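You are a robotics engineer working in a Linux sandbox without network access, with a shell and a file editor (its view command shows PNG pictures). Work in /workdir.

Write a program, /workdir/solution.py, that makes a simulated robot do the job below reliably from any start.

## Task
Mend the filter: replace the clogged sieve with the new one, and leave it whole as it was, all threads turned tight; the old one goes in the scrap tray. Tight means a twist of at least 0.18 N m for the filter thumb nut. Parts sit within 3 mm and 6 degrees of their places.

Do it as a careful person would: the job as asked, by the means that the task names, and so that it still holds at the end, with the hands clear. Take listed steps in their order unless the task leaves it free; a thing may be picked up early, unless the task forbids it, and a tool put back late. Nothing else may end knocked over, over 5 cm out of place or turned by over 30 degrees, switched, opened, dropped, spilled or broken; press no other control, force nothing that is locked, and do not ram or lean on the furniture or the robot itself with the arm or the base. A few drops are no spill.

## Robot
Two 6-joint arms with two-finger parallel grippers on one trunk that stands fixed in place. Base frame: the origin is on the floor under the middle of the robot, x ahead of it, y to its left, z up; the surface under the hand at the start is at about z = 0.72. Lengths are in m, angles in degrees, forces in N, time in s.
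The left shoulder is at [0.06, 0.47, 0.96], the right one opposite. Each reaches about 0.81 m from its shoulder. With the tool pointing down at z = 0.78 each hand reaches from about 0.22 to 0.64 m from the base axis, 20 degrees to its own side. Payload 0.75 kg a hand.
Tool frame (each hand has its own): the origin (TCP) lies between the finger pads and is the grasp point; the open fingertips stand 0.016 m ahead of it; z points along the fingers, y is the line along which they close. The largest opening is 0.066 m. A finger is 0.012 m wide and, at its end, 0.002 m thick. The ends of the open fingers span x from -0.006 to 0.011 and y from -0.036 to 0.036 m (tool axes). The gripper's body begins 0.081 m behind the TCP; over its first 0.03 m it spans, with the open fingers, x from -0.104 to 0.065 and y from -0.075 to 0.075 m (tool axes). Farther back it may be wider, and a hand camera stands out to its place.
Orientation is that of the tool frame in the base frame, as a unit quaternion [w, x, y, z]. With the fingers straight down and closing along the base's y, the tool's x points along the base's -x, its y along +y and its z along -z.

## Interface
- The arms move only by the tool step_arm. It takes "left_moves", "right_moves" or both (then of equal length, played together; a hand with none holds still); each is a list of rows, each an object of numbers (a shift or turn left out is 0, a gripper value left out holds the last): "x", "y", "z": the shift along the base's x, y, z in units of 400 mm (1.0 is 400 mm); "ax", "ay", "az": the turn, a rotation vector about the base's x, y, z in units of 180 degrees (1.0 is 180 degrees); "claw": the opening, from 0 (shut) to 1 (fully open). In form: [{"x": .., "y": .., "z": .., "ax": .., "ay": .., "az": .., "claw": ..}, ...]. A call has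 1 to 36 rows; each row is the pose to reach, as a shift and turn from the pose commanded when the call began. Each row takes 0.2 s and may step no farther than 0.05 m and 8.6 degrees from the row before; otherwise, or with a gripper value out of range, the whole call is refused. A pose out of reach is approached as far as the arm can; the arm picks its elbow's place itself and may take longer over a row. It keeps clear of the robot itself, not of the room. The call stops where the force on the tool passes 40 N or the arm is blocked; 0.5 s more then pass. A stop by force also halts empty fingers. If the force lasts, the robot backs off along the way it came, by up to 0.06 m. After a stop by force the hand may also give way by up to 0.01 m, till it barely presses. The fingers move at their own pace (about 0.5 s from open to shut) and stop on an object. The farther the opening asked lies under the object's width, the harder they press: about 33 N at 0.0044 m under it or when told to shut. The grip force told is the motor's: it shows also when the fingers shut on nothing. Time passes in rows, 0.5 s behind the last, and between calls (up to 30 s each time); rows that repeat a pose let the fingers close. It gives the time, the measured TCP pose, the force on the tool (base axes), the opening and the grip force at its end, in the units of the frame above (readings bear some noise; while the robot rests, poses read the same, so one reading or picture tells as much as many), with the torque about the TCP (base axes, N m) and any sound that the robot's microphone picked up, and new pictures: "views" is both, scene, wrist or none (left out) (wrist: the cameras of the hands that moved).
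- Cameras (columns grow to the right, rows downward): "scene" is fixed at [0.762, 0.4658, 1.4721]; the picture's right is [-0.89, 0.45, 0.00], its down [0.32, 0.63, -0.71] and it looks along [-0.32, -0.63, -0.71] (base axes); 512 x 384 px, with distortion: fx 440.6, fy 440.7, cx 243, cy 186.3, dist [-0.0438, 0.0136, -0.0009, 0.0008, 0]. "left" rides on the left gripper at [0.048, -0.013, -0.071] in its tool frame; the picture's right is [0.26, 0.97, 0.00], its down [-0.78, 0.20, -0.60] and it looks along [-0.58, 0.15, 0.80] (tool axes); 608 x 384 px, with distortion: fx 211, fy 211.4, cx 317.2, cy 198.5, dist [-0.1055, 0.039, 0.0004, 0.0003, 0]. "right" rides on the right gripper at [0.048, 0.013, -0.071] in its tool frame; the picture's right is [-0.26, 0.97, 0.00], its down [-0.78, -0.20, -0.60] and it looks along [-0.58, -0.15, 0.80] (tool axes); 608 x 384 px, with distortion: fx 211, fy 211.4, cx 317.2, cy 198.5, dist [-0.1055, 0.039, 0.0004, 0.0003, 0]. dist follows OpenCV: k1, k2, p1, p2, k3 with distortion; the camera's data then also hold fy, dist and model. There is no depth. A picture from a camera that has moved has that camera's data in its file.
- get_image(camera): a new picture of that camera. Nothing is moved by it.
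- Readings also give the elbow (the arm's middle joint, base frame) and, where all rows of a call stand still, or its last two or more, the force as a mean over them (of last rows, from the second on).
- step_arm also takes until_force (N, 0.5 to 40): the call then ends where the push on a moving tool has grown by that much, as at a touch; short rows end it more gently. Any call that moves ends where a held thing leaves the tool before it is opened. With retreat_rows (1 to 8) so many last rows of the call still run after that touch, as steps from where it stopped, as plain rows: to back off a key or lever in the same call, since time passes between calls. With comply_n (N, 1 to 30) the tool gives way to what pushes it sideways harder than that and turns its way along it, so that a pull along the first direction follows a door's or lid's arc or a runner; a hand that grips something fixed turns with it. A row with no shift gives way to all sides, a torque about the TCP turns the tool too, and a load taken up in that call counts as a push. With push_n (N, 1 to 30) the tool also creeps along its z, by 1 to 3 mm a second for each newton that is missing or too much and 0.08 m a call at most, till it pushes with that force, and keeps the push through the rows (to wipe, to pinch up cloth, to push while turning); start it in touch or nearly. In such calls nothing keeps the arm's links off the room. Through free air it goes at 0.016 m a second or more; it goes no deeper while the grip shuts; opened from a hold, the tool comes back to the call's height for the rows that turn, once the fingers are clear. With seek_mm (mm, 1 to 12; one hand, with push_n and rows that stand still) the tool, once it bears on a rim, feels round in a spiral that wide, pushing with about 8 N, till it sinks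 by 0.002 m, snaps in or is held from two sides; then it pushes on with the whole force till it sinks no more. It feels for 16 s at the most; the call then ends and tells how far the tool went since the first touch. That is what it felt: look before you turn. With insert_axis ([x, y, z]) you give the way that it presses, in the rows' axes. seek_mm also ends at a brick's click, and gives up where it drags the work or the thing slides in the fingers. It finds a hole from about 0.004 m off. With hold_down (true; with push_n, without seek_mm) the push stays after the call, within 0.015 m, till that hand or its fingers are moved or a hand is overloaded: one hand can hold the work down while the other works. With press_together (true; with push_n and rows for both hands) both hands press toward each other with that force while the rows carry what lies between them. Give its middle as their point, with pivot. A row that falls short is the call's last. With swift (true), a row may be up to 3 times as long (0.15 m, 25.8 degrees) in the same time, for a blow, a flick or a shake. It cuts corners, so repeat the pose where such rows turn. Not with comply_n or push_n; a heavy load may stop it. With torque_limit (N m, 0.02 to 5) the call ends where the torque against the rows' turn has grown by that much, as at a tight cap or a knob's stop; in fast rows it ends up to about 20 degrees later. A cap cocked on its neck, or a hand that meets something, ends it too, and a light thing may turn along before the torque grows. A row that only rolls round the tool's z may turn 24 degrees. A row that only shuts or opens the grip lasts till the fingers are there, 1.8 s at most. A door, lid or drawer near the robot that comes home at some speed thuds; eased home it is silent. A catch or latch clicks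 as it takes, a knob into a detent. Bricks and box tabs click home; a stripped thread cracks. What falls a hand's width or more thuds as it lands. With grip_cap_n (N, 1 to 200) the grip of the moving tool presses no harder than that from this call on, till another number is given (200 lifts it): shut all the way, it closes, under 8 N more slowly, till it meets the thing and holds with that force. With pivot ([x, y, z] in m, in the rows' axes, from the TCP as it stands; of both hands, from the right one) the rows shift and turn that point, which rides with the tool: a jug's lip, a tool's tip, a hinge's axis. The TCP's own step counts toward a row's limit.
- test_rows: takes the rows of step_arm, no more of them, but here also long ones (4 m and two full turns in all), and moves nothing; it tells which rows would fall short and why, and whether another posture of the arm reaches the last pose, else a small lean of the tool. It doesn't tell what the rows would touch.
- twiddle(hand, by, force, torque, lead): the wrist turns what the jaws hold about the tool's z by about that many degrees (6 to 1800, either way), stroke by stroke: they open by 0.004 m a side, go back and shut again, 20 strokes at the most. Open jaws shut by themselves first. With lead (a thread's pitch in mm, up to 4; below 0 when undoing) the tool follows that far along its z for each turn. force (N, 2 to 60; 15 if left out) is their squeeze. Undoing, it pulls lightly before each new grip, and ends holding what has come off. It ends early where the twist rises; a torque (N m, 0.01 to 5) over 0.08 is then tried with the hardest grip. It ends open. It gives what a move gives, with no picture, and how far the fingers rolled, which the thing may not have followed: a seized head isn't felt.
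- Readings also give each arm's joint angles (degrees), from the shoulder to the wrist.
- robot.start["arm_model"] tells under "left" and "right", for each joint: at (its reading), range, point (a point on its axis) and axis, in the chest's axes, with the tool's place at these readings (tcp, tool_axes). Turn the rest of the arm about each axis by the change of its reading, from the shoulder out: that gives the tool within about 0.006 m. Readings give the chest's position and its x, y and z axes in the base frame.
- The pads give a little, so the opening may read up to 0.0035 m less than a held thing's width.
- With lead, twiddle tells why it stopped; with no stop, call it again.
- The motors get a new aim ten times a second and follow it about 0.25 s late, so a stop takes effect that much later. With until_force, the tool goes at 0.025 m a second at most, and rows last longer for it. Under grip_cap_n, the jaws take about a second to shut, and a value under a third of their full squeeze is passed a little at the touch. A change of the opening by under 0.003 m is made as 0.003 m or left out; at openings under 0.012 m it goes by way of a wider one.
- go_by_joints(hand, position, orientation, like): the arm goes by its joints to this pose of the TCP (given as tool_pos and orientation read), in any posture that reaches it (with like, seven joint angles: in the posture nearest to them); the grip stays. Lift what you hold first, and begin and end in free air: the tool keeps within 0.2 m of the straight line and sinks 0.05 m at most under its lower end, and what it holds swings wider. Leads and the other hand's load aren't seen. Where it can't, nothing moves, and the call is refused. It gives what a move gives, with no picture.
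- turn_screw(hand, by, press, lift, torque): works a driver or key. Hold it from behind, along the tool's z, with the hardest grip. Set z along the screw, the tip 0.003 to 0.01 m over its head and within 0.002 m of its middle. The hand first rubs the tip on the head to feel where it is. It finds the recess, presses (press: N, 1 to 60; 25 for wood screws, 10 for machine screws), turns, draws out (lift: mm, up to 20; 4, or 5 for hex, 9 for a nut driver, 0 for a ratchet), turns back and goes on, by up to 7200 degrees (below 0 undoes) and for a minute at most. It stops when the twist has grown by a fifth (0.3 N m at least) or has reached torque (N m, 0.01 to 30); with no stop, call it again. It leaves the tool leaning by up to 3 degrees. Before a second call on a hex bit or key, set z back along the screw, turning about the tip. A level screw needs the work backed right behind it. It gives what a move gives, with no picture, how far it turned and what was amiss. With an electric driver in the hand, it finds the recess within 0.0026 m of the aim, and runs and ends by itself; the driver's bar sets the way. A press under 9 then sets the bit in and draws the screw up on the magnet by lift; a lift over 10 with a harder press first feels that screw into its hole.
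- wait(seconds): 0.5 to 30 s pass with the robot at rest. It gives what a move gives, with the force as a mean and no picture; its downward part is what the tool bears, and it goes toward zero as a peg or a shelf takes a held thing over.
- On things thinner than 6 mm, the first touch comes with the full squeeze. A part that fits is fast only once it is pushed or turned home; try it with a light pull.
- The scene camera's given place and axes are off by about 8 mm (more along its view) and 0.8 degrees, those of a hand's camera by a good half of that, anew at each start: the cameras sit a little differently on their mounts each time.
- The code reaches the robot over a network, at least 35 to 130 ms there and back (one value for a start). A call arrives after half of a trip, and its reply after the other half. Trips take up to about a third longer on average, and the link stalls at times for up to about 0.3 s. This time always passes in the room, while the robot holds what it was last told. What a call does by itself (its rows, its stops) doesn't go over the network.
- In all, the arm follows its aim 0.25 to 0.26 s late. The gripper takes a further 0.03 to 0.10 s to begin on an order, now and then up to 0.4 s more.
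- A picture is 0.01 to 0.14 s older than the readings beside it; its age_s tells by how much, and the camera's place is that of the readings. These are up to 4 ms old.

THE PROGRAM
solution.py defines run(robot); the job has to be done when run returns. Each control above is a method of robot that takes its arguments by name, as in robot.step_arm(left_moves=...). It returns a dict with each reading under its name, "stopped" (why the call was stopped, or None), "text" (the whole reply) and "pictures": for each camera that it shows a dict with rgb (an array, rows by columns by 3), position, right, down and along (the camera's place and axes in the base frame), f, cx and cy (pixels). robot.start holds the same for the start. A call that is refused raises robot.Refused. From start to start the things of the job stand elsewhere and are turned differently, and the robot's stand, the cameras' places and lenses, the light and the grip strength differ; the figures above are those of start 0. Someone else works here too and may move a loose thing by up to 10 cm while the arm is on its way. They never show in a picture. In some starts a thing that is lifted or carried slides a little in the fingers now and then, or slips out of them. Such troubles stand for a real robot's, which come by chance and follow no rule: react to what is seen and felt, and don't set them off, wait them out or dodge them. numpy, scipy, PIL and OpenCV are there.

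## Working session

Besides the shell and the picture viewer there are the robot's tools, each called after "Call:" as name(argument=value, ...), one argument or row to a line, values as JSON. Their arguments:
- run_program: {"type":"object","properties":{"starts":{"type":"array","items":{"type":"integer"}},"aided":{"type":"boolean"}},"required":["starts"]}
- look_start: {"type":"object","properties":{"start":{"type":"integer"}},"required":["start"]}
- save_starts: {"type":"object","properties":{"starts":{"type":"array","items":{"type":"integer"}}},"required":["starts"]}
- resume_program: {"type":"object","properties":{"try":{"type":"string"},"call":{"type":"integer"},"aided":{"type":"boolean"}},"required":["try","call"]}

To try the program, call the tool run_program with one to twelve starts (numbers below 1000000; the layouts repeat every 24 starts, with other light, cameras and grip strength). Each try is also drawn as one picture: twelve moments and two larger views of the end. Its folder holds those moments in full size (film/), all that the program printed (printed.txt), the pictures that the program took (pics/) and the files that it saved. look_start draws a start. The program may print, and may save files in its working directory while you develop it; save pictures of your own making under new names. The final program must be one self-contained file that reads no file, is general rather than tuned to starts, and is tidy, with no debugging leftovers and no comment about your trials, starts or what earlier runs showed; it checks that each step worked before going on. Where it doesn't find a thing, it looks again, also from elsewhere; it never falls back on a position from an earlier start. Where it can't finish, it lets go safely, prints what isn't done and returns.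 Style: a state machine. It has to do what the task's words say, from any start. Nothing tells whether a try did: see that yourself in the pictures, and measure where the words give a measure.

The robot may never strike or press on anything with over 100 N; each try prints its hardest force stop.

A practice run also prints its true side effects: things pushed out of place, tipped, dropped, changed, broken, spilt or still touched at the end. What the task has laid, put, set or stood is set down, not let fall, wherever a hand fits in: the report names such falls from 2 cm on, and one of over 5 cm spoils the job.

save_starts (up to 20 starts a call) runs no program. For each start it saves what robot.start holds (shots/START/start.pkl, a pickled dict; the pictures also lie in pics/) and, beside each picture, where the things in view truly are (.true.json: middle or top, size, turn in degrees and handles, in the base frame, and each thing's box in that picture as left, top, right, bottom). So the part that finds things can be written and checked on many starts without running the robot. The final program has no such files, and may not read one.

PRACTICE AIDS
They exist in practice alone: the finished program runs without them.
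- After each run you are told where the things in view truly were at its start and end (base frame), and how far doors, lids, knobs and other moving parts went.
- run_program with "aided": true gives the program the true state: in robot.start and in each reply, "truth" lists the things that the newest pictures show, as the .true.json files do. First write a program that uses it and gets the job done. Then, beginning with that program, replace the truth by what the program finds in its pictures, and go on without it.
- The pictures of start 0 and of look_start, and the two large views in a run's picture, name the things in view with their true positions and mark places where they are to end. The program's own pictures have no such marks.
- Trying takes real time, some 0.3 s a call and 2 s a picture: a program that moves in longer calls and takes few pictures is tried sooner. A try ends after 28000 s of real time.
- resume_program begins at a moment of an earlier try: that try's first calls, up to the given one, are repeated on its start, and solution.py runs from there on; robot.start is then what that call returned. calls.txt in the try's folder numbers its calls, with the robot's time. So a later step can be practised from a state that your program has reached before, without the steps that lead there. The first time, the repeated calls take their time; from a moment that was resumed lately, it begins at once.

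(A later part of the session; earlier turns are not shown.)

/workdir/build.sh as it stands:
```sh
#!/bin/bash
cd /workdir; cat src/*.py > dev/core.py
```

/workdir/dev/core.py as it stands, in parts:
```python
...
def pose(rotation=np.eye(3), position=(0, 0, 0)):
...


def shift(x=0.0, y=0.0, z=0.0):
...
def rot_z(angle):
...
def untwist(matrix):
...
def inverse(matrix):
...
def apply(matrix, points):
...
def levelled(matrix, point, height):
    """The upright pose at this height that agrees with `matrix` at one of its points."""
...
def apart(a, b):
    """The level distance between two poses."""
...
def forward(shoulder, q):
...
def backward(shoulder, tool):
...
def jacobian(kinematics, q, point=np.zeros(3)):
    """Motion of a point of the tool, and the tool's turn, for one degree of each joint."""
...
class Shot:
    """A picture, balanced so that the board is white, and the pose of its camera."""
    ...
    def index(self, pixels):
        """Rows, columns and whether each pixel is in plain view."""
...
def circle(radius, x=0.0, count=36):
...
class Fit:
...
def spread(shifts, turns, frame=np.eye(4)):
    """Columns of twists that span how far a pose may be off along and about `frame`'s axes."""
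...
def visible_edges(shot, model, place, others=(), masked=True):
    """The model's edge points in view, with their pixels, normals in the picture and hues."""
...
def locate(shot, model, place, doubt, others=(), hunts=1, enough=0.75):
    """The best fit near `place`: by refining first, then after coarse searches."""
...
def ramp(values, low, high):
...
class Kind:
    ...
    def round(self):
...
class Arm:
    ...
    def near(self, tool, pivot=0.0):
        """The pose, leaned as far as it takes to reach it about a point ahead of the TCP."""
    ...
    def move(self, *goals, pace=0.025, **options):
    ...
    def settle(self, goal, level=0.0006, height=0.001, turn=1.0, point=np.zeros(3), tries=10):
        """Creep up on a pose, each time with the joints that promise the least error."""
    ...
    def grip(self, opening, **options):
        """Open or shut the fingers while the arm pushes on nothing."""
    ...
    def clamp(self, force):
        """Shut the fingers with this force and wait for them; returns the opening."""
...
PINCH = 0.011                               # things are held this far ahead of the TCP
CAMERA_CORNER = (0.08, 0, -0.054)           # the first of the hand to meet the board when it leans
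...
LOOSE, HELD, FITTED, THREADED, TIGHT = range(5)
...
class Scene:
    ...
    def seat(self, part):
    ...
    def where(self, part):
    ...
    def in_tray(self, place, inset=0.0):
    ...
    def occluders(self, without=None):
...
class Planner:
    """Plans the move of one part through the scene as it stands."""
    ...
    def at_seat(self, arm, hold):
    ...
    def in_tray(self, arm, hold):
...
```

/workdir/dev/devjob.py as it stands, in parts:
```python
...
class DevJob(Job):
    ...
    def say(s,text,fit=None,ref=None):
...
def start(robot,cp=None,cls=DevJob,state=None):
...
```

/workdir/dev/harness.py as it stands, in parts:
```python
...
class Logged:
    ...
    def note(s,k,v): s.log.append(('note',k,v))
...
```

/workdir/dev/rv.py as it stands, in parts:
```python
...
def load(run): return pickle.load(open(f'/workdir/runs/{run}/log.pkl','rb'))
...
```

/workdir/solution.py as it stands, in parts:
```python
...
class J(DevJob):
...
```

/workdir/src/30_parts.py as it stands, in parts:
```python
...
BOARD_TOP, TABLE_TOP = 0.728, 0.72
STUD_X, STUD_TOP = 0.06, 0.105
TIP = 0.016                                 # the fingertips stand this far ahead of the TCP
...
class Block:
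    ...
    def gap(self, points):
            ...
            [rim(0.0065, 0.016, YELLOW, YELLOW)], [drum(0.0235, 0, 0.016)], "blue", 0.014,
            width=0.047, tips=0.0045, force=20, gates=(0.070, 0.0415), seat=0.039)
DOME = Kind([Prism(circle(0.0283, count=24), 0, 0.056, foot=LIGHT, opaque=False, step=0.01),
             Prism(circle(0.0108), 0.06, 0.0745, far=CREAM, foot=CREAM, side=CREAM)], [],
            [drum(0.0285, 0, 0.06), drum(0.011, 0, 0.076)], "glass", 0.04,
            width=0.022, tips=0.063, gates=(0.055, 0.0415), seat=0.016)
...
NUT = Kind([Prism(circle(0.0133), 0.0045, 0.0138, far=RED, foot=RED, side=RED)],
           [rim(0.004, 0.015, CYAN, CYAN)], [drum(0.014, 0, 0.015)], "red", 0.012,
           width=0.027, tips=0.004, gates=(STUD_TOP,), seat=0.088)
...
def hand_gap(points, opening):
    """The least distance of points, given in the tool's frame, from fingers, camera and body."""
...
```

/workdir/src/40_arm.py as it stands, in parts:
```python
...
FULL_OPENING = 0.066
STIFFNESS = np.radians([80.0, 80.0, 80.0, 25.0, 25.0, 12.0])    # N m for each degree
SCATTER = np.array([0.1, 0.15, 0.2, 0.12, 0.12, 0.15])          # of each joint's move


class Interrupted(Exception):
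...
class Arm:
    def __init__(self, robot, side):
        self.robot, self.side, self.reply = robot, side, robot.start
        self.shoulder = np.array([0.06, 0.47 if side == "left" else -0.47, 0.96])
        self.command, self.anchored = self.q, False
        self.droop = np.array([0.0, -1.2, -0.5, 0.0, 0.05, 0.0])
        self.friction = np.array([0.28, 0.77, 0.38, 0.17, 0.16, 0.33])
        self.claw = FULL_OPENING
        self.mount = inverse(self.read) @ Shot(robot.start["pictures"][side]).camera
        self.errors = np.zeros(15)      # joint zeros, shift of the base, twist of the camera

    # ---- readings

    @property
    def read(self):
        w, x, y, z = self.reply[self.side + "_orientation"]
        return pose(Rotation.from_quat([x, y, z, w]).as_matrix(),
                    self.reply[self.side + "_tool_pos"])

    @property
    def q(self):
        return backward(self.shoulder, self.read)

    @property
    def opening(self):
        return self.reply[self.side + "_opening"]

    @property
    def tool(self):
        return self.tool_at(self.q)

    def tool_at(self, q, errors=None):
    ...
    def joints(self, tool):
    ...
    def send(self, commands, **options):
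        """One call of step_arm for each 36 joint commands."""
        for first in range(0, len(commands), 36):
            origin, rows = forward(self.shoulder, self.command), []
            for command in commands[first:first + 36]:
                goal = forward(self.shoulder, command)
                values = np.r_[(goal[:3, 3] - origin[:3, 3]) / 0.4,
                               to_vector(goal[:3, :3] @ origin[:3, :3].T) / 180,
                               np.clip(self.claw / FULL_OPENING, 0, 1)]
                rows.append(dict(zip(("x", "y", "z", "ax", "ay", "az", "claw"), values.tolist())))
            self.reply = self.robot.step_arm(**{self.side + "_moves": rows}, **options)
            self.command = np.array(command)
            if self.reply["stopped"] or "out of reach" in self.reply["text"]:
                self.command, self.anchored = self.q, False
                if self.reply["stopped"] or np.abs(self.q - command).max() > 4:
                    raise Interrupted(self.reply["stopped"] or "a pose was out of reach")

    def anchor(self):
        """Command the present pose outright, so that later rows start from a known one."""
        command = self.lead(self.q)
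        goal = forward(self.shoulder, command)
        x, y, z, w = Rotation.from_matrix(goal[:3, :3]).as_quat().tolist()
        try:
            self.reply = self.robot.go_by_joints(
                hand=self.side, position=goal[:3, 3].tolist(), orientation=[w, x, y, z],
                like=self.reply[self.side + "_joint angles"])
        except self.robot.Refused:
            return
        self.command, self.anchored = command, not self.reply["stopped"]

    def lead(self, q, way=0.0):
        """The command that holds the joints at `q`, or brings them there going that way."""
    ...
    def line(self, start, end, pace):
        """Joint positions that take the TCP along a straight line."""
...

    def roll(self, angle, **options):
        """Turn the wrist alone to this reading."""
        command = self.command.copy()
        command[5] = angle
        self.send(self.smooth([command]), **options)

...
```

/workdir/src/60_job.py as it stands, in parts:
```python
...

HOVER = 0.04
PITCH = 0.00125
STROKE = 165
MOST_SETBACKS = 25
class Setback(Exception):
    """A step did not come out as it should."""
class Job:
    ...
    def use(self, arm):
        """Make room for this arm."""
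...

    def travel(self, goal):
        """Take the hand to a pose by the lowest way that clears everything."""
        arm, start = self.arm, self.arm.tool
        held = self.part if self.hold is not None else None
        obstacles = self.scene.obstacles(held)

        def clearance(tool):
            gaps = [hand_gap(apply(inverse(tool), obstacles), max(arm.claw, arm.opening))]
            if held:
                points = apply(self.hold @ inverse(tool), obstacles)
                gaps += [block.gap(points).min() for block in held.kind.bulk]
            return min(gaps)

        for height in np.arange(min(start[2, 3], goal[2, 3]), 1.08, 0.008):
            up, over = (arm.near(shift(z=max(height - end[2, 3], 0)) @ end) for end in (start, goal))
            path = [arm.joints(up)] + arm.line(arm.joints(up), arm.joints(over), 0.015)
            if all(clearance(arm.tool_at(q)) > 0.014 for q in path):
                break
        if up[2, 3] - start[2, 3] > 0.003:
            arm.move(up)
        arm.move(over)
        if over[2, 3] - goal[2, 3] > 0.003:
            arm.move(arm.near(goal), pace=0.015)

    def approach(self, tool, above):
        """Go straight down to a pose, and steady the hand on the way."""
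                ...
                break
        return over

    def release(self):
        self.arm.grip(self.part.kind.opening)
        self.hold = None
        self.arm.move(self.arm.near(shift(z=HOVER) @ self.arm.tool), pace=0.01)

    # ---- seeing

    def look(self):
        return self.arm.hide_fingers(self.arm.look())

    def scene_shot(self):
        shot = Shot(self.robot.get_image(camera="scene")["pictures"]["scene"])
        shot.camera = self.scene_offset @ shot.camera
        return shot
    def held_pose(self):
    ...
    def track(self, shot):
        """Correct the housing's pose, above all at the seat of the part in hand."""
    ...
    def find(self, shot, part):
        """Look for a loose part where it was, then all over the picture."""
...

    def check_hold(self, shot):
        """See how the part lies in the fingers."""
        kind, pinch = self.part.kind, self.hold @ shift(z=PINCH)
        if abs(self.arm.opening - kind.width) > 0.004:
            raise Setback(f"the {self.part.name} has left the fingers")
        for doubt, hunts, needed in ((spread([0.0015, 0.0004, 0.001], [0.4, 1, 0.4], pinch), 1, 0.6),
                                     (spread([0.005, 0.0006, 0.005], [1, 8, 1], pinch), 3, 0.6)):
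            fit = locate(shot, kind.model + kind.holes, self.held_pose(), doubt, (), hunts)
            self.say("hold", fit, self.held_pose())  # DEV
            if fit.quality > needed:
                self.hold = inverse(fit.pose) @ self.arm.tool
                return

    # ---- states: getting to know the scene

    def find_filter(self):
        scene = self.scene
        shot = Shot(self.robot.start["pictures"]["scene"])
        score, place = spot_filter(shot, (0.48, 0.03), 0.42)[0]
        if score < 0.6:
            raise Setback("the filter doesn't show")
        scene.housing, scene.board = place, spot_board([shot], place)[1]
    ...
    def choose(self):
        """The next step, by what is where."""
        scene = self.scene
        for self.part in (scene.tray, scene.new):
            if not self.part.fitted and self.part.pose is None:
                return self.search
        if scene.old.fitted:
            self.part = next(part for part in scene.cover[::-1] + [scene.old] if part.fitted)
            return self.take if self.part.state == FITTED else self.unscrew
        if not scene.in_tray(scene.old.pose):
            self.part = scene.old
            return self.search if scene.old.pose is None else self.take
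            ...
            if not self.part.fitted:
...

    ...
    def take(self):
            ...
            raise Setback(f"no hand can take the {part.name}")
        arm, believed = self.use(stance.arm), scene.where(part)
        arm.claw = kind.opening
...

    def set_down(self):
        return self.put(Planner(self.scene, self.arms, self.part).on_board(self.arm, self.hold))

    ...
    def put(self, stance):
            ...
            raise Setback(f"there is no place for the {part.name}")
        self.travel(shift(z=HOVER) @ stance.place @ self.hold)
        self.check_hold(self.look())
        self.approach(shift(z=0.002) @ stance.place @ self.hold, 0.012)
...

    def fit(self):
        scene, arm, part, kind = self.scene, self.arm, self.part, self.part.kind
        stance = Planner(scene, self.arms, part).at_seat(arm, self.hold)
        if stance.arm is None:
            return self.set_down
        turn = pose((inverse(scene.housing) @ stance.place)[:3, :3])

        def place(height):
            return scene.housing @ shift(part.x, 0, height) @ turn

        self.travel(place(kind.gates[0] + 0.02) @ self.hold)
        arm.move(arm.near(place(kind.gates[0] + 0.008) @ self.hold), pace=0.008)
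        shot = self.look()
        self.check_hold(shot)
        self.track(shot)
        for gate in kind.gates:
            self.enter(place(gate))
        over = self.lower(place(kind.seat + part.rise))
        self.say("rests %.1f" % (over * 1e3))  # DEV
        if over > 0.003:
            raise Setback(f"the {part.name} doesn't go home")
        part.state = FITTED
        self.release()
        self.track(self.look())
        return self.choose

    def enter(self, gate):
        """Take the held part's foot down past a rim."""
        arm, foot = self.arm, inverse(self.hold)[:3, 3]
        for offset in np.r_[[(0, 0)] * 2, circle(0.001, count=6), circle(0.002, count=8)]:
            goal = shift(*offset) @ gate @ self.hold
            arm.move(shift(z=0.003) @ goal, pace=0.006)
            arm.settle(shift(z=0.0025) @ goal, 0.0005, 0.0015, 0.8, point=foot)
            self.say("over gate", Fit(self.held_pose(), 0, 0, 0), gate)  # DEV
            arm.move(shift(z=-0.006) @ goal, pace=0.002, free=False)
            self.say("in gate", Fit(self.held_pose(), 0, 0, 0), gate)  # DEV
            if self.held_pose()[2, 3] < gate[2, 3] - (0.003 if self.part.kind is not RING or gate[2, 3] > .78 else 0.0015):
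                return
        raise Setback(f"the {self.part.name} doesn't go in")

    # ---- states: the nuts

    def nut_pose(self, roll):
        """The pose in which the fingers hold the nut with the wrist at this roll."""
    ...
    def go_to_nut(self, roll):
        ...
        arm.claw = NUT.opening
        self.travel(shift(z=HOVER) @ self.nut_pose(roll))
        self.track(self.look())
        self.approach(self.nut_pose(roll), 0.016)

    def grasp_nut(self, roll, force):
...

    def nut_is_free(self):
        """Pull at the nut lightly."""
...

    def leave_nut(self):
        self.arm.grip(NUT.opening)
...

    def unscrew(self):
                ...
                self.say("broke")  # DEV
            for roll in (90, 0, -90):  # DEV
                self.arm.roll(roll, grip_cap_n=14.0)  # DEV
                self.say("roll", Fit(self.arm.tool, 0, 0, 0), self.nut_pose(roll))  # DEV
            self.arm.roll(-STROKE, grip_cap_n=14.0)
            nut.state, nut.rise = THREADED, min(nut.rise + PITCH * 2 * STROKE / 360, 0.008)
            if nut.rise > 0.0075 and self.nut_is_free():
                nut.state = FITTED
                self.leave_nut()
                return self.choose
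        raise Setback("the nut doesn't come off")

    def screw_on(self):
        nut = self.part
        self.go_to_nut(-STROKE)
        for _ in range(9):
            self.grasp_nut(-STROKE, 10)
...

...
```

```bash
cd /workdir && cat > tmp/t.py <<'E'
import sys;sys.path.insert(0,'/workdir/dev')
from sysid import *
np.set_printoptions(precision=2,suppress=True,linewidth=250)
d=pickle.load(open('runs/032_start7/ramp.pkl','rb'));A=np.concatenate([np.array(v) for v in d.values()])
L=[o for n,k,o in load('032_start7') if n=='step_arm'][-len(A):]
print(L[5]['text'][:900])
T=[]
for r,o in zip(A,L):
    q=r[6:12];J=jacobian(lambda q:forward(np.zeros(3),q),q);J[:3]*=180/np.pi
    T.append(J.T@np.r_[o['left_contact_force'],o['left_moment']])
T=np.array(T);lag=A[:,:6]-A[:,6:12]
for i in range(0,20): print(lag[i],T[i])
for j in range(6): print(j,'sd lag %.2f sd tau %.2f'%(lag[:,j].std(),T[:,j].std()),'corr with lags',np.array([np.corrcoef(T[:,j],lag[:,k])[0,1] for k in range(6)]))
E
python3 tmp/t.py
```

```text
time_s: 558.2
left_tool_pos: [0.4993, 0.3099, 0.9066]
left_orientation: [0.013, 0.171, 0.985, -0.003]
left_contact_force: [-5.9, 1.1, -1.3]
left_moment: [-0.01, 0.06, 0.1]
left_opening: 0.0104
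left_grip_force: 33.0
left_joint angles: [20.0, 24.8, 0.0, 84.9, 0.1, 68.8, 0.3]
left_elbow: [0.229, 0.408, 1.2071]
right_tool_pos: [0.3015, -0.4608, 1.055]
right_orientation: [0.019, -0.011, 1.0, 0.016]
right_contact_force: [-0.5, 0.6, -1.0]
right_moment: [-0.02, 0.02, 0.04]
right_opening: 0.066
right_grip_force: 0.1
right_joint angles: [0.7, -23.7, 0.0, 114.5, 1.8, 87.1, -0.8]
right_elbow: [-0.006, -0.4712, 1.259]
left joints allow a turn about the tool's z of: [170.0, -170.0]
chest position: [0.0001, 0.0001, 0.96]
chest axes: [[1.0, 0.0, 0.0], [0.0, 1.0, 0.0], [0.0, 0.0, 1.0]]
[-0.02 -1.24 -0.55 -0.07  0.14  0.55] [ 0.22 -0.11 -0.62 -0.03 -0.37 -0.1 ]
[-0.02 -1.22 -0.56 -0.07  0.23  0.45] [ 0.01 -0.01 -0.84 -0.14 -0.53 -0.1 ]
[-0.04 -1.22 -0.37 -0.08 -0.38  0.45] [-0.04  1.27  3.24 -0.15  1.79 -0.09]
[-0.04 -1.21 -0.33 -0.08 -0.26  0.65] [ 0.16  0.79  1.19 -0.09  0.6  -0.13]
[-0.04 -1.21 -0.33 -0.08 -0.16  0.55] [ 0.6   1.19  2.46  0.07  1.19 -0.13]
[-0.05 -1.22 -0.28  0.12 -0.29  0.25] [-0.36  0.98  2.21 -0.24  1.24 -0.1 ]
[-0.01 -1.21 -0.28  0.03  0.11  0.55] [ 0.01 -0.17 -0.72 -0.15 -0.39 -0.14]
[-0.   -1.2  -0.26  0.04 -0.08  0.35] [-0.36  0.5   1.64 -0.22  1.07 -0.12]
[ 0.02 -1.2  -0.24  0.05  0.14  0.25] [ 0.53  0.03 -0.44  0.08 -0.28 -0.12]
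[-0.01 -1.21 -0.23  0.13 -0.26  0.15] [-0.14  0.84  2.07 -0.16  1.18 -0.1 ]
[ 0.   -1.26 -0.18 -0.06  0.03  0.65] [-0.04  0.29  0.66 -0.11  0.4  -0.06]
[-0.04 -1.25 -0.18  0.22  0.03  0.15] [-0.16  0.01  0.02 -0.13  0.09 -0.08]
[-0.04 -1.21 -0.21  0.12 -0.11  0.45] [ 0.07  0.44  1.41 -0.06  0.77 -0.08]
[-0.01 -1.23 -0.17 -0.07 -0.18  0.45] [-0.2   0.55  1.23 -0.13  0.63 -0.08]
[-0.02 -1.23 -0.18  0.13 -0.18  0.25] [ 0.02  1.01  2.17 -0.02  1.09 -0.08]
[ 0.01 -1.2  -0.17  0.24  0.01  0.05] [-0.04 -0.19 -0.17 -0.05 -0.07 -0.09]
[-0.02 -1.23 -0.1   0.23 -0.    0.35] [ 0.08 -0.25 -0.26  0.03 -0.01 -0.09]
[-0.01 -1.24 -0.12  0.03 -0.11  0.55] [-0.03  0.43  1.06  0.01  0.52 -0.05]
[-0.02 -1.26 -0.1   0.23  0.01  0.35] [-0.37  0.1  -0.26 -0.19 -0.19 -0.1 ]
[ 0.   -1.2  -0.1   0.04 -0.31  0.25] [-0.    0.58  1.23 -0.06  0.68 -0.1 ]
0 sd lag 0.02 sd tau 0.25 corr with lags [ 0.08  0.09 -0.11 -0.37 -0.05  0.29]
1 sd lag 0.04 sd tau 0.61 corr with lags [ 0.08  0.52 -0.6  -0.24 -0.41  0.17]
2 sd lag 0.22 sd tau 1.52 corr with lags [ 0.13  0.47 -0.44 -0.16 -0.56  0.09]
3 sd lag 0.10 sd tau 0.10 corr with lags [ 0.06 -0.05  0.15 -0.11 -0.14 -0.04]
4 sd lag 0.19 sd tau 0.86 corr with lags [ 0.14  0.46 -0.39 -0.13 -0.59  0.07]
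5 sd lag 0.17 sd tau 0.04 corr with lags [-0.06 -0.03  0.12  0.02 -0.   -0.42]
```

```bash
cd /workdir && cp -r src tmp/src_v1 && python3 - <<'E'
import re
p='src/40_arm.py';s=open(p).read()
s=s.replace('''STIFFNESS = np.radians([80.0, 80.0, 80.0, 25.0, 25.0, 12.0])    # N m for each degree
SCATTER = np.array([0.1, 0.15, 0.2, 0.12, 0.12, 0.15])          # of each joint's move
''','''SCATTER = np.array([0.1, 0.15, 0.2, 0.12, 0.12, 0.15])      # of each joint's move
SWAY = np.c_[np.zeros((6, 3)), circle(1.0, count=6), np.zeros(6)]   # a circle of the wrist
''')
s=s.replace('''        self.robot, self.side, self.reply = robot, side, robot.start
        self.shoulder = np.array([0.06, 0.47 if side == "left" else -0.47, 0.96])
''','''        self.robot, self.side = robot, side
        self.shoulder = np.array([0.06, 0.47 if side == "left" else -0.47, 0.96])
        self.signs = np.array([-1, 1, 1, -1, 1, -1] if side == "left" else [1] * 6)
        self.note(robot.start)
''')
s=s.replace('''    @property
    def read(self):
        w, x, y, z = self.reply[self.side + "_orientation"]
        return pose(Rotation.from_quat([x, y, z, w]).as_matrix(),
                    self.reply[self.side + "_tool_pos"])

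    @property
    def q(self):
        return backward(self.shoulder, self.read)
''','''    def note(self, reply):
        """Take in a reply. The joints' readings are refined by the finer one of the TCP."""
        self.reply = reply
        q = np.delete(reply[self.side + "_joint angles"], 2) * self.signs
        rates = jacobian(lambda joints: forward(self.shoulder, joints), q)[:3]
        self.q = q + np.linalg.pinv(rates) @ (reply[self.side + "_tool_pos"]
                                              - forward(self.shoulder, q)[:3, 3])
''')
s=s.replace('''        self.mount = inverse(self.read) @ Shot(robot.start["pictures"][side]).camera
''','''        self.mount = (inverse(forward(self.shoulder, self.q))
                      @ Shot(robot.start["pictures"][side]).camera)
''')
s=s.replace('''            self.reply = self.robot.step_arm(**{self.side + "_moves": rows}, **options)''','''            self.note(self.robot.step_arm(**{self.side + "_moves": rows}, **options))''')
s=s.replace('''            self.reply = self.robot.go_by_joints(
                hand=self.side, position=goal[:3, 3].tolist(), orientation=[w, x, y, z],
                like=self.reply[self.side + "_joint angles"])''','''            self.note(self.robot.go_by_joints(
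                hand=self.side, position=goal[:3, 3].tolist(), orientation=[w, x, y, z],
                like=self.reply[self.side + "_joint angles"]))''')
s=s.replace('''    def roll(self, angle, **options):''','''    def sink(self, goal, sway=0.0, step=0.001, give=0.0025):
        """Go down to a pose in short steps while the wrist circles by `sway` degrees.
        Returns False as soon as the hand is held up by more than `give`."""
        path = self.line(self.q, self.joints(goal), step)
        way = np.clip((path[-1] - self.q) / 0.4, -1, 1) * (1, 1, 1, not sway, not sway, 1)
        for q in path:
            command = self.lead(q, way)
            self.send(list(command + sway * SWAY) + [command] if sway else [command])
            self.log(q)  # DEV
            if self.tool[2, 3] - self.tool_at(q)[2, 3] > give:
                return False
        return True

    def log(self, q):  # DEV
        d = untwist(self.tool @ shift(z=0.04))[:3] - untwist(self.tool_at(q) @ shift(z=0.04))[:3]  # DEV
        print("     sink z%.1f" % ((self.tool[2, 3] - BOARD_TOP) * 1e3), (rot_z(-q[0]) @ d * 1e3).round(1), self.reply[self.side + "_contact_force"])  # DEV

    def roll(self, angle, **options):''')
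open(p,'w').write(s)
E
grep -n "self.read\|\.read\b" src/*.py; sed -n 1,52p dev/lg.py | grep -n "def tune" -A28
```

```text
39:def tune(build,x,cases,steps,rounds=2):
40-    x=np.array(x,float)
41-    def score(x):
42-        m=build(*x);F=[refine(s,m,P,D,O,reaches=(4,3,3)) for s,P,D,O in cases];return np.mean([f.quality for f in F]),F
43-    best,F=score(x)
44-    for r in range(rounds):
45-        for k,st in enumerate(steps):
46-            if not st: continue
47-            for sg in(1,-1):
48-                while True:
49-                    y=x.copy();y[k]+=sg*st/(1+r);b,G=score(y)
50-                    if b>best+1e-4: x,best,F=y,b,G
51-                    else: break
52-    print((x*1e3).round(1),round(best,3),[round(f.quality,2) for f in F]);return x,F
```

```bash
cd /workdir && python3 - <<'E'
p='src/60_job.py';s=open(p).read()
def cut(a,b,new):
    global s
    i=s.index(a);j=s.index(b,i);s=s[:i]+new+s[j:]
s=s.replace('''HOVER = 0.04
''','''HOVER = 0.04
TALLEST = BOARD_TOP + DOME.bulk[1].top      # the top of the tallest thing that may be moved
''')
cut('    def travel(self, goal):','    # ---- seeing','''    def headroom(self, tool):
        """How far the fingertips and what they hold are over all loose things, wherever put."""
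        lowest = [apply(tool, (0, 0, TIP))[2], apply(tool, CAMERA_CORNER)[2]]
        if self.hold is not None:
            lowest.append((tool @ inverse(self.hold))[2, 3])
        return min(lowest) - TALLEST

    def above(self, tool):
        """The pose over this one from which to go down to it."""
        return self.arm.near(shift(z=max(HOVER, 0.014 - self.headroom(tool))) @ tool)

    def travel(self, goal):
        """Take the hand to a pose by the lowest way that clears everything."""
        arm, start = self.arm, self.arm.tool
        held = self.part if self.hold is not None else None
        obstacles = self.scene.obstacles(held)

        def clearance(tool):
            gaps = [hand_gap(apply(inverse(tool), obstacles), max(arm.claw, arm.opening)),
                    self.headroom(tool)]
            if held:
                points = apply(self.hold @ inverse(tool), obstacles)
                gaps += [block.gap(points).min() for block in held.kind.bulk]
            return min(gaps)

        for height in np.arange(min(start[2, 3], goal[2, 3]), 1.08, 0.008):
            up, over = (arm.near(shift(z=max(height - end[2, 3], 0)) @ end) for end in (start, goal))
            path = [arm.joints(up)] + arm.line(arm.joints(up), arm.joints(over), 0.015)
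            if all(clearance(arm.tool_at(q)) > 0.013 for q in path):
                break
        if up[2, 3] - start[2, 3] > 0.003:
            arm.move(up)
        arm.move(over)
        if over[2, 3] - goal[2, 3] > 0.003:
            arm.move(arm.near(goal), pace=0.015)

    def hover(self, tool, height):
        """Steady the hand a little over a pose."""
        goal = self.arm.near(shift(z=height) @ tool)
        self.arm.move(goal, pace=0.012)
        self.arm.settle(goal, 0.0015, 0.003, 2)

    def lower(self, place, sway=0.0):
        """Put the held part on what lies under `place`; returns how far over it it rests."""
        self.arm.sink(shift(z=-0.008) @ place @ self.hold, sway, 0.002)
        over = self.held_pose()[2, 3] - place[2, 3]
        self.say("rests %.1f" % (over * 1e3))  # DEV
        return over

    def lift(self, place, height):
        """Take up the part that the fingers have shut on at `place`; False if it is fast."""
        arm, part, tool = self.arm, self.part, self.arm.tool
        arm.move(shift(z=0.008) @ tool, pace=0.004, free=False)
        self.say("pull %.1f" % ((arm.tool[2, 3] - tool[2, 3]) * 1e3))  # DEV
        if arm.tool[2, 3] - tool[2, 3] < 0.0035:
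            return False
        hold = inverse(place) @ tool
        self.hold = hold @ shift(y=apply(inverse(hold), (0, 0, part.kind.tips))[1])
        part.state, part.pose = HELD, None
        arm.move(arm.near(shift(z=height) @ tool), pace=0.008)
        return True

    def release(self):
        self.arm.grip(self.part.kind.opening)
        self.hold = None
        self.arm.move(self.arm.near(shift(z=HOVER) @ self.arm.tool), pace=0.01)

''')
cut('    def check_hold(self, shot):','    # ---- states: getting','''    def disturbed(self, shot):
        """Whether a loose thing near the hand has been moved; its new place is noted."""
        scene, changed = self.scene, False
        for part in scene.parts:
            before = part.pose
            if (part.state != LOOSE or before is None or apart(before, self.arm.tool) > 0.15
                    or part is scene.old):
                continue
            held = [] if self.hold is None else [(self.part.kind.model, self.held_pose())]
            shown, whole = (len(visible_edges(shot, part.kind.model, before, *hidden)[0])
                            for hidden in ((scene.occluders(part) + held, True), ((), False)))
            if shown > 0.4 * whole and self.find(shot, part):
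                if np.abs(apply(part.pose, part.kind.bulk[0].points()[:1] * (not part.kind.round))
                          - apply(before, part.kind.bulk[0].points()[:1] * (not part.kind.round))).max() > 0.008:
                    changed = True
                    print("MOVED", part.name)  # DEV
                else:
                    part.pose = before
        return changed

    def check_hold(self, shot):
        """See how the part lies in the fingers."""
        kind, pinch = self.part.kind, self.hold @ shift(z=PINCH)
        if abs(self.arm.opening - kind.width) > 0.004:
            raise Setback(f"the {self.part.name} has left the fingers")
        for doubt, hunts, needed in ((spread([0.0015, 0.0004, 0.001], [0.4, 1, 0.4], pinch), 1, 0.6),
                                     (spread([0.005, 0.0006, 0.005], [1, 8, 1], pinch), 3, 0.75)):
            fit = locate(shot, kind.model + kind.holes, self.held_pose(), doubt, (), hunts)
            self.say("hold", fit, self.held_pose())  # DEV
            if fit.quality > needed:
                self.hold = inverse(fit.pose) @ self.arm.tool
                return

''')
cut('        arm, believed = self.use(stance.arm), scene.where(part)','    def set_down(self):','''        arm, planned = self.use(stance.arm), scene.where(part)
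        arm.claw = kind.opening
        tool = stance.place @ stance.hold
        self.travel(self.above(tool))
        for height in (kind.bulk[-1].top - kind.tips + 0.006, 0.0, None):
            shot = self.look()
            if part.fitted:
                self.track(shot)
            elif not self.find(shot, part):
                part.pose = None
                return self.choose
            now = scene.where(part)
            place = (shift(*(now - planned)[:3, 3]) if kind.round
                     else now @ inverse(planned)) @ stance.place
            if apart(place @ stance.hold, tool) > (0.012 if height is not None else 0.003):
                return self.choose
            tool = place @ stance.hold
            if height:
                self.hover(tool, height)
            elif height is not None:
                arm.move(shift(z=0.002) @ tool, pace=0.008)
                arm.settle(tool, 0.001, 0.0008, 1.0, point=np.array([0, 0, PINCH]))
        if abs(arm.clamp(kind.force) - kind.width) > 0.004:
            raise Setback(f"the fingers missed the {part.name}")
        if not self.lift(place, BOARD_TOP + kind.gates[0] + 0.008 - place[2, 3] if part.fitted else 0.02):
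            raise Setback(f"the {part.name} doesn't come up")
        self.check_hold(self.look())
        return self.onward

''')
cut('''        self.travel(shift(z=HOVER) @ stance.place @ self.hold)
        self.check_hold''','    def fit(self):','''        self.travel(self.above(stance.place @ self.hold))
        for height in (0.035, 0.008):
            shot = self.look()
            self.check_hold(shot)
            if self.disturbed(shot):
                return self.onward
            self.hover(stance.place @ self.hold, height)
        if self.lower(stance.place) > 0.004:
            raise Setback(f"something is in the way of the {part.name}")
        part.state, part.berth = LOOSE, None
        part.pose = levelled(self.held_pose(), (0, 0, 0), stance.place[2, 3])
        self.release()
        if not self.scene.in_tray(part.pose) and not self.find(self.look(), part):
            part.pose = None
        return self.choose

''')
cut('    def fit(self):','    # ---- states: the nuts','''    def fit(self):
        scene, arm, part, kind = self.scene, self.arm, self.part, self.part.kind
        stance = Planner(scene, self.arms, part).at_seat(arm, self.hold)
        if stance.arm is None:
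            self.onward = self.set_down
            return self.onward
        turn = pose((inverse(scene.housing) @ stance.place)[:3, :3])

        def place(height):
            return scene.housing @ shift(part.x, 0, height) @ turn

        self.travel(place(kind.gates[0] + 0.02) @ self.hold)
        for gate in kind.gates:
            for offset in np.r_[[(0, 0)] * 3, circle(0.001, count=5), circle(0.002, count=6)]:
                arm.move(arm.near(place(gate + 0.005) @ self.hold), pace=0.006)
                shot = self.look()
                self.check_hold(shot)
                self.track(shot)
                if self.enter(shift(*offset) @ place(gate), min(0.006, gate - kind.seat - part.rise)):
                    break
            else:
                raise Setback(f"the {part.name} doesn't go in")
        if self.lower(place(kind.seat + part.rise), 0.3) > 0.003:
            raise Setback(f"the {part.name} doesn't go home")
        part.state = FITTED
        self.release()
        self.track(self.look())
        return self.choose

    def enter(self, gate, depth):
        """Feel the held part's foot in past a rim; returns whether it went in."""
        arm, foot = self.arm, inverse(self.hold)[:3, 3]
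        arm.settle(shift(z=0.002) @ gate @ self.hold, 0.0006, 0.0012, 1.0, point=foot)
        self.say("over gate", Fit(self.held_pose(), 0, 0, 0), gate)  # DEV
        arm.sink(shift(z=-depth) @ gate @ self.hold, 0.45)
        self.say("in gate", Fit(self.held_pose(), 0, 0, 0), gate)  # DEV
        return self.held_pose()[2, 3] < gate[2, 3] - 0.45 * depth

''')
s=s.replace('''        self.travel(shift(z=HOVER) @ self.nut_pose(roll))
        self.track(self.look())
        self.approach(self.nut_pose(roll), 0.016)
''','''        self.travel(self.above(self.nut_pose(roll)))
        self.track(self.look())
        self.hover(self.nut_pose(roll), 0.018)
        arm.move(shift(z=0.002) @ self.nut_pose(roll), pace=0.008)
''')
cut('    def nut_is_free(self):','    def leave_nut(self):','')
cut('            for roll in (90, 0, -90):  # DEV','    def screw_on(self):','''            self.arm.roll(-STROKE, grip_cap_n=14.0)
            nut.state, nut.rise = THREADED, min(nut.rise + PITCH * 2 * STROKE / 360, 0.008)
            if nut.rise > 0.0075:
                self.arm.clamp(NUT.force)
                place = self.scene.seat(nut)
                if self.lift(place, BOARD_TOP + STUD_TOP + 0.008 - place[2, 3]):
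                    self.check_hold(self.look())
                    self.onward = self.set_down
                    return self.onward
        raise Setback("the nut doesn't come off")

''')
s=s.replace('''            self.part = next(part for part in scene.cover[::-1] + [scene.old] if part.fitted)
            return self.take if self.part.state == FITTED else self.unscrew''','''            self.part = next(part for part in scene.cover[::-1] + [scene.old] if part.fitted)
            return self.unscrew if self.part.kind is NUT else self.take''')
open(p,'w').write(s)
p='src/30_parts.py';s=open(p).read()
s=s.replace("width=0.047, tips=0.0045","width=0.047, tips=0.007")
open(p,'w').write(s)
E
./build.sh; cat > solution.py <<'E'
import sys;sys.path.insert(0,'/workdir/dev')
from devjob import *
def run(robot): start(robot)
E
cd dev && python3 -c "import devjob"
```

```text
(no output)
```

Call:
run_program(
  starts=[13,7,0,3,5,16],
  aided=true,
)

```text
start 13: the program ran to its end; ended at 411 s after 303 calls; force stops 0; side effects: sf baffle is still touched; picture: runs/033_start13/film.png
truly, at the start (base frame, m): filter housing middle [0.385, -0.124, 0.78], turned -130.0 degrees; new sieve middle [0.542, 0.103, 0.755], turned -132.0 degrees; baffle ring middle [0.377, -0.117, 0.775], turned -130.0 degrees; filter dome middle [0.377, -0.117, 0.782], turned -130.0 degrees; clamp bar middle [0.377, -0.117, 0.81], turned -130.0 degrees; filter thumb nut middle [0.415, -0.071, 0.823], turned -130.0 degrees; filter thumb nut middle [0.339, -0.164, 0.823], turned -130.0 degrees; scrap tray top [0.251, -0.247, 0.732], turned -132.0 degrees; filter service board middle [0.381, -0.074, 0.724], turned -132.0 degrees; scrap tray middle [0.251, -0.247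, 0.74], turned -132.0 degrees; filter leaflet middle [0.616, -0.279, 0.853], turned -131.0 degrees
truly, at the end (base frame, m): filter housing middle [0.385, -0.124, 0.78], turned -130.0 degrees; new sieve middle [0.542, 0.104, 0.755], turned -132.0 degrees; baffle ring middle [0.382, 0.033, 0.742], turned -110.0 degrees; filter dome middle [0.52, -0.061, 0.766], turned -134.0 degrees; clamp bar middle [0.277, -0.031, 0.734], turned -133.0 degrees; filter thumb nut middle [0.492, -0.134, 0.735], turned -160.0 degrees; filter thumb nut middle [0.336, -0.297, 0.735], turned -68.0 degrees; clogged sieve middle [0.377, -0.117, 0.771], turned -129.0 degrees; scrap tray top [0.251, -0.246, 0.732], turned -132.0 degrees; filter service board middle [0.381, -0.074, 0.724], turned -132.0 degrees; scrap tray middle [0.251, -0.246, 0.74], turned -132.0 degrees; filter leaflet middle [0.616, -0.279, 0.853], turned -131.0 degrees
truly, parts that move: sliding glass door slides from 0 (shut) to 1150 (open) mm: 1150 at the start, 1150 to 1150 on the way, 1150 at the end
Setback: something is in the way of the baffle ring
== 303 t411 recover baffle ring +0.00 [17s]

start 7: the program ran to its end; ended at 326 s after 217 calls; force stops 0; side effects: none; picture: runs/033_start7/film.png
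truly, at the start (base frame, m): filter housing middle [0.551, 0.116, 0.78], turned -103.0 degrees; new sieve middle [0.467, 0.393, 0.755], turned -90.0 degrees; baffle ring middle [0.54, 0.119, 0.775], turned -103.0 degrees; filter dome middle [0.54, 0.119, 0.782], turned -103.0 degrees; clamp bar middle [0.54, 0.119, 0.81], turned -103.0 degrees; filter thumb nut middle [0.554, 0.177, 0.823], turned -103.0 degrees; filter thumb nut middle [0.527, 0.06, 0.823], turned -103.0 degrees; scrap tray top [0.488, -0.062, 0.732], turned -90.0 degrees; scrap tray middle [0.488, -0.062, 0.74], turned -90.0 degrees; filter service board middle [0.468, 0.153, 0.724], turned -90.0 degrees; filter leaflet middle [0.76, 0.115, 0.853], turned -90.0 degrees
truly, at the end (base frame, m): filter housing middle [0.55, 0.115, 0.78], turned -104.0 degrees; new sieve middle [0.467, 0.392, 0.755], turned -90.0 degrees; baffle ring middle [0.54, 0.117, 0.775], turned -104.0 degrees; filter dome middle [0.539, 0.117, 0.782], turned -104.0 degrees; clamp bar middle [0.538, 0.117, 0.81], turned -104.0 degrees; filter thumb nut middle [0.578, 0.308, 0.735], turned -136.0 degrees; filter thumb nut middle [0.525, 0.059, 0.83], turned 11.0 degrees; scrap tray top [0.488, -0.062, 0.732], turned -90.0 degrees; filter service board middle [0.468, 0.152, 0.724], turned -90.0 degrees; scrap tray middle [0.488, -0.062, 0.74], turned -90.0 degrees; filter leaflet middle [0.76, 0.115, 0.853], turned -90.0 degrees
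Setback: the housing doesn't show as it should
== 217 t0 recover thumb nut -0.06 [16s]

start 0: the program ran to its end; ended at 214 s after 141 calls; force stops 0; side effects: none; picture: runs/033_start0/film.png
truly, at the start (base frame, m): filter housing middle [0.492, -0.121, 0.78], turned -122.0 degrees; new sieve middle [0.633, 0.131, 0.755], turned -134.0 degrees; baffle ring middle [0.483, -0.115, 0.775], turned -122.0 degrees; filter dome middle [0.483, -0.115, 0.782], turned -122.0 degrees; clamp bar middle [0.483, -0.115, 0.81], turned -122.0 degrees; filter thumb nut middle [0.515, -0.064, 0.823], turned -122.0 degrees; filter thumb nut middle [0.451, -0.166, 0.823], turned -122.0 degrees; scrap tray top [0.33, -0.209, 0.732], turned -134.0 degrees; filter service board middle [0.465, -0.041, 0.724], turned -134.0 degrees; scrap tray middle [0.33, -0.209, 0.74], turned -134.0 degrees; sliding glass door middle [0.542, -0.712, 1.112], slid to 1.15 (shut 0.0, open 1.15)
truly, at the end (base frame, m): filter housing middle [0.492, -0.121, 0.78], turned -122.0 degrees; new sieve middle [0.633, 0.131, 0.755], turned -134.0 degrees; baffle ring middle [0.483, -0.115, 0.775], turned -122.0 degrees; filter dome middle [0.483, -0.115, 0.782], turned -122.0 degrees; clamp bar middle [0.483, -0.115, 0.81], turned -122.0 degrees; filter thumb nut middle [0.54, -0.228, 0.727], turned 81.0 degrees; filter thumb nut middle [0.451, -0.166, 0.823], turned -122.0 degrees; clogged sieve middle [0.483, -0.115, 0.771], turned -122.0 degrees; scrap tray top [0.33, -0.209, 0.732], turned -134.0 degrees; filter service board middle [0.465, -0.041, 0.724], turned -134.0 degrees; scrap tray middle [0.33, -0.209, 0.74], turned -134.0 degrees; filter leaflet middle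 [0.761, -0.202, 0.853], turned -135.0 degrees
truly, parts that move: sliding glass door slides from 0 (shut) to 1150 (open) mm: 1150 at the start, 1150 to 1150 on the way, 1150 at the end
STOPPED 141 stopped in row 6 (right hand): the held thing left the tool; the commanded pose is now the measured one
Setback: stopped in row 6 (right hand): the held thing left the tool; the commanded pose is now the measured one
== 141 t214 recover thumb nut +0.06 [13s]

start 3: the program ran to its end; ended at 494 s after 362 calls; force stops 0; side effects: sf sieve old is still touched; picture: runs/033_start3/film.png
truly, at the start (base frame, m): filter housing middle [0.508, 0.137, 0.78], turned -99.0 degrees; new sieve middle [0.408, 0.401, 0.755], turned -83.0 degrees; baffle ring middle [0.497, 0.139, 0.775], turned -99.0 degrees; filter dome middle [0.497, 0.139, 0.782], turned -99.0 degrees; clamp bar middle [0.497, 0.139, 0.81], turned -99.0 degrees; filter thumb nut middle [0.506, 0.198, 0.823], turned -99.0 degrees; filter thumb nut middle [0.487, 0.08, 0.823], turned -99.0 degrees; scrap tray top [0.485, -0.048, 0.732], turned -83.0 degrees; filter service board middle [0.438, 0.162, 0.724], turned -83.0 degrees; scrap tray middle [0.485, -0.048, 0.74], turned -83.0 degrees
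truly, at the end (base frame, m): filter housing middle [0.506, 0.136, 0.78], turned -101.0 degrees; new sieve middle [0.408, 0.4, 0.755], turned -83.0 degrees; baffle ring middle [0.381, 0.254, 0.736], turned -82.0 degrees; filter dome middle [0.498, 0.296, 0.766], turned -70.0 degrees; clamp bar middle [0.37, 0.115, 0.734], turned -82.0 degrees; filter thumb nut middle [0.419, 0.318, 0.735], turned -134.0 degrees; filter thumb nut middle [0.356, -0.023, 0.735], turned 150.0 degrees; clogged sieve middle [0.464, -0.018, 0.76], turned -108.0 degrees; scrap tray top [0.485, -0.049, 0.732], turned -83.0 degrees; scrap tray middle [0.485, -0.049, 0.74], turned -83.0 degrees; filter service board middle [0.438, 0.162, 0.724], turned -83.0 degrees; cassette set-up board middle [0.66, 0.16, 0.525], turned -90.0 degrees; filter leaflet middle [0.751, 0.289, 0.853], turned -90.0 degrees
Setback: something is in the way of the clogged sieve
== 362 t494 recover clogged sieve +0.00 [19s]

start 5: the program ran to its end; ended at 493 s after 368 calls; force stops 0; side effects: sf sieve is still touched; picture: runs/033_start5/film.png
truly, at the start (base frame, m): filter housing middle [0.4, -0.067, 0.78], turned -127.0 degrees; new sieve middle [0.634, 0.075, 0.755], turned -136.0 degrees; baffle ring middle [0.392, -0.061, 0.775], turned -127.0 degrees; filter dome middle [0.392, -0.061, 0.782], turned -127.0 degrees; clamp bar middle [0.392, -0.061, 0.81], turned -127.0 degrees; filter thumb nut middle [0.428, -0.013, 0.823], turned -127.0 degrees; filter thumb nut middle [0.355, -0.108, 0.823], turned -127.0 degrees; scrap tray top [0.323, -0.257, 0.732], turned -136.0 degrees; filter service board middle [0.462, -0.093, 0.724], turned -136.0 degrees; filter leaflet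 middle [0.642, -0.373, 0.853], turned -134.0 degrees; scrap tray middle [0.323, -0.257, 0.74], turned -136.0 degrees
truly, at the end (base frame, m): filter housing middle [0.4, -0.067, 0.78], turned -127.0 degrees; new sieve middle [0.631, 0.077, 0.758], turned -136.0 degrees; baffle ring middle [0.264, -0.159, 0.736], turned -76.0 degrees; filter dome middle [0.452, -0.249, 0.766], turned -148.0 degrees; clamp bar middle [0.487, -0.132, 0.734], turned -121.0 degrees; filter thumb nut middle [0.548, -0.176, 0.735], turned -105.0 degrees; filter thumb nut middle [0.508, -0.218, 0.735], turned 152.0 degrees; clogged sieve middle [0.319, -0.257, 0.759], turned -135.0 degrees; scrap tray top [0.323, -0.257, 0.732], turned -136.0 degrees; filter service board middle [0.462, -0.093, 0.724], turned -136.0 degrees; scrap tray middle [0.323, -0.257, 0.74], turned -136.0 degrees; filter leaflet middle [0.642, -0.373, 0.853], turned -134.0 degrees
truly, parts that move: sliding glass door slides from 0 (shut) to 1150 (open) mm: 1150 at the start, 1150 to 1150 on the way, 1150 at the end
Setback: the new sieve doesn't come up
== 368 t493 recover new sieve +0.00 [18s]

start 16: the program ran to its end; ended at 471 s after 348 calls; force stops 0; side effects: sf sieve old is still touched; picture: runs/033_start16/film.png
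truly, at the start (base frame, m): filter housing middle [0.469, 0.127, 0.78], turned -85.0 degrees; new sieve middle [0.404, 0.4, 0.755], turned -88.0 degrees; baffle ring middle [0.458, 0.126, 0.775], turned -85.0 degrees; filter dome middle [0.458, 0.126, 0.782], turned -85.0 degrees; clamp bar middle [0.458, 0.126, 0.81], turned -85.0 degrees; filter thumb nut middle [0.454, 0.186, 0.823], turned -85.0 degrees; filter thumb nut middle [0.463, 0.066, 0.823], turned -85.0 degrees; scrap tray top [0.442, -0.054, 0.732], turned -88.0 degrees; scrap tray middle [0.442, -0.054, 0.74], turned -88.0 degrees; filter service board middle [0.413, 0.16, 0.724], turned -88.0 degrees
truly, at the end (base frame, m): filter housing middle [0.469, 0.126, 0.78], turned -86.0 degrees; new sieve middle [0.404, 0.4, 0.755], turned -88.0 degrees; baffle ring middle [0.499, 0.287, 0.736], turned -51.0 degrees; filter dome middle [0.379, 0.269, 0.766], turned -75.0 degrees; clamp bar middle [0.325, 0.117, 0.734], turned -87.0 degrees; filter thumb nut middle [0.435, 0.331, 0.735], turned -140.0 degrees; filter thumb nut middle [0.331, -0.018, 0.735], turned -142.0 degrees; clogged sieve middle [0.422, -0.022, 0.76], turned -119.0 degrees; scrap tray top [0.442, -0.054, 0.732], turned -88.0 degrees; scrap tray middle [0.442, -0.054, 0.74], turned -88.0 degrees; filter service board middle [0.413, 0.16, 0.724], turned -88.0 degrees
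Setback: something is in the way of the clogged sieve
== 348 t471 recover clogged sieve +0.00 [18s]
```

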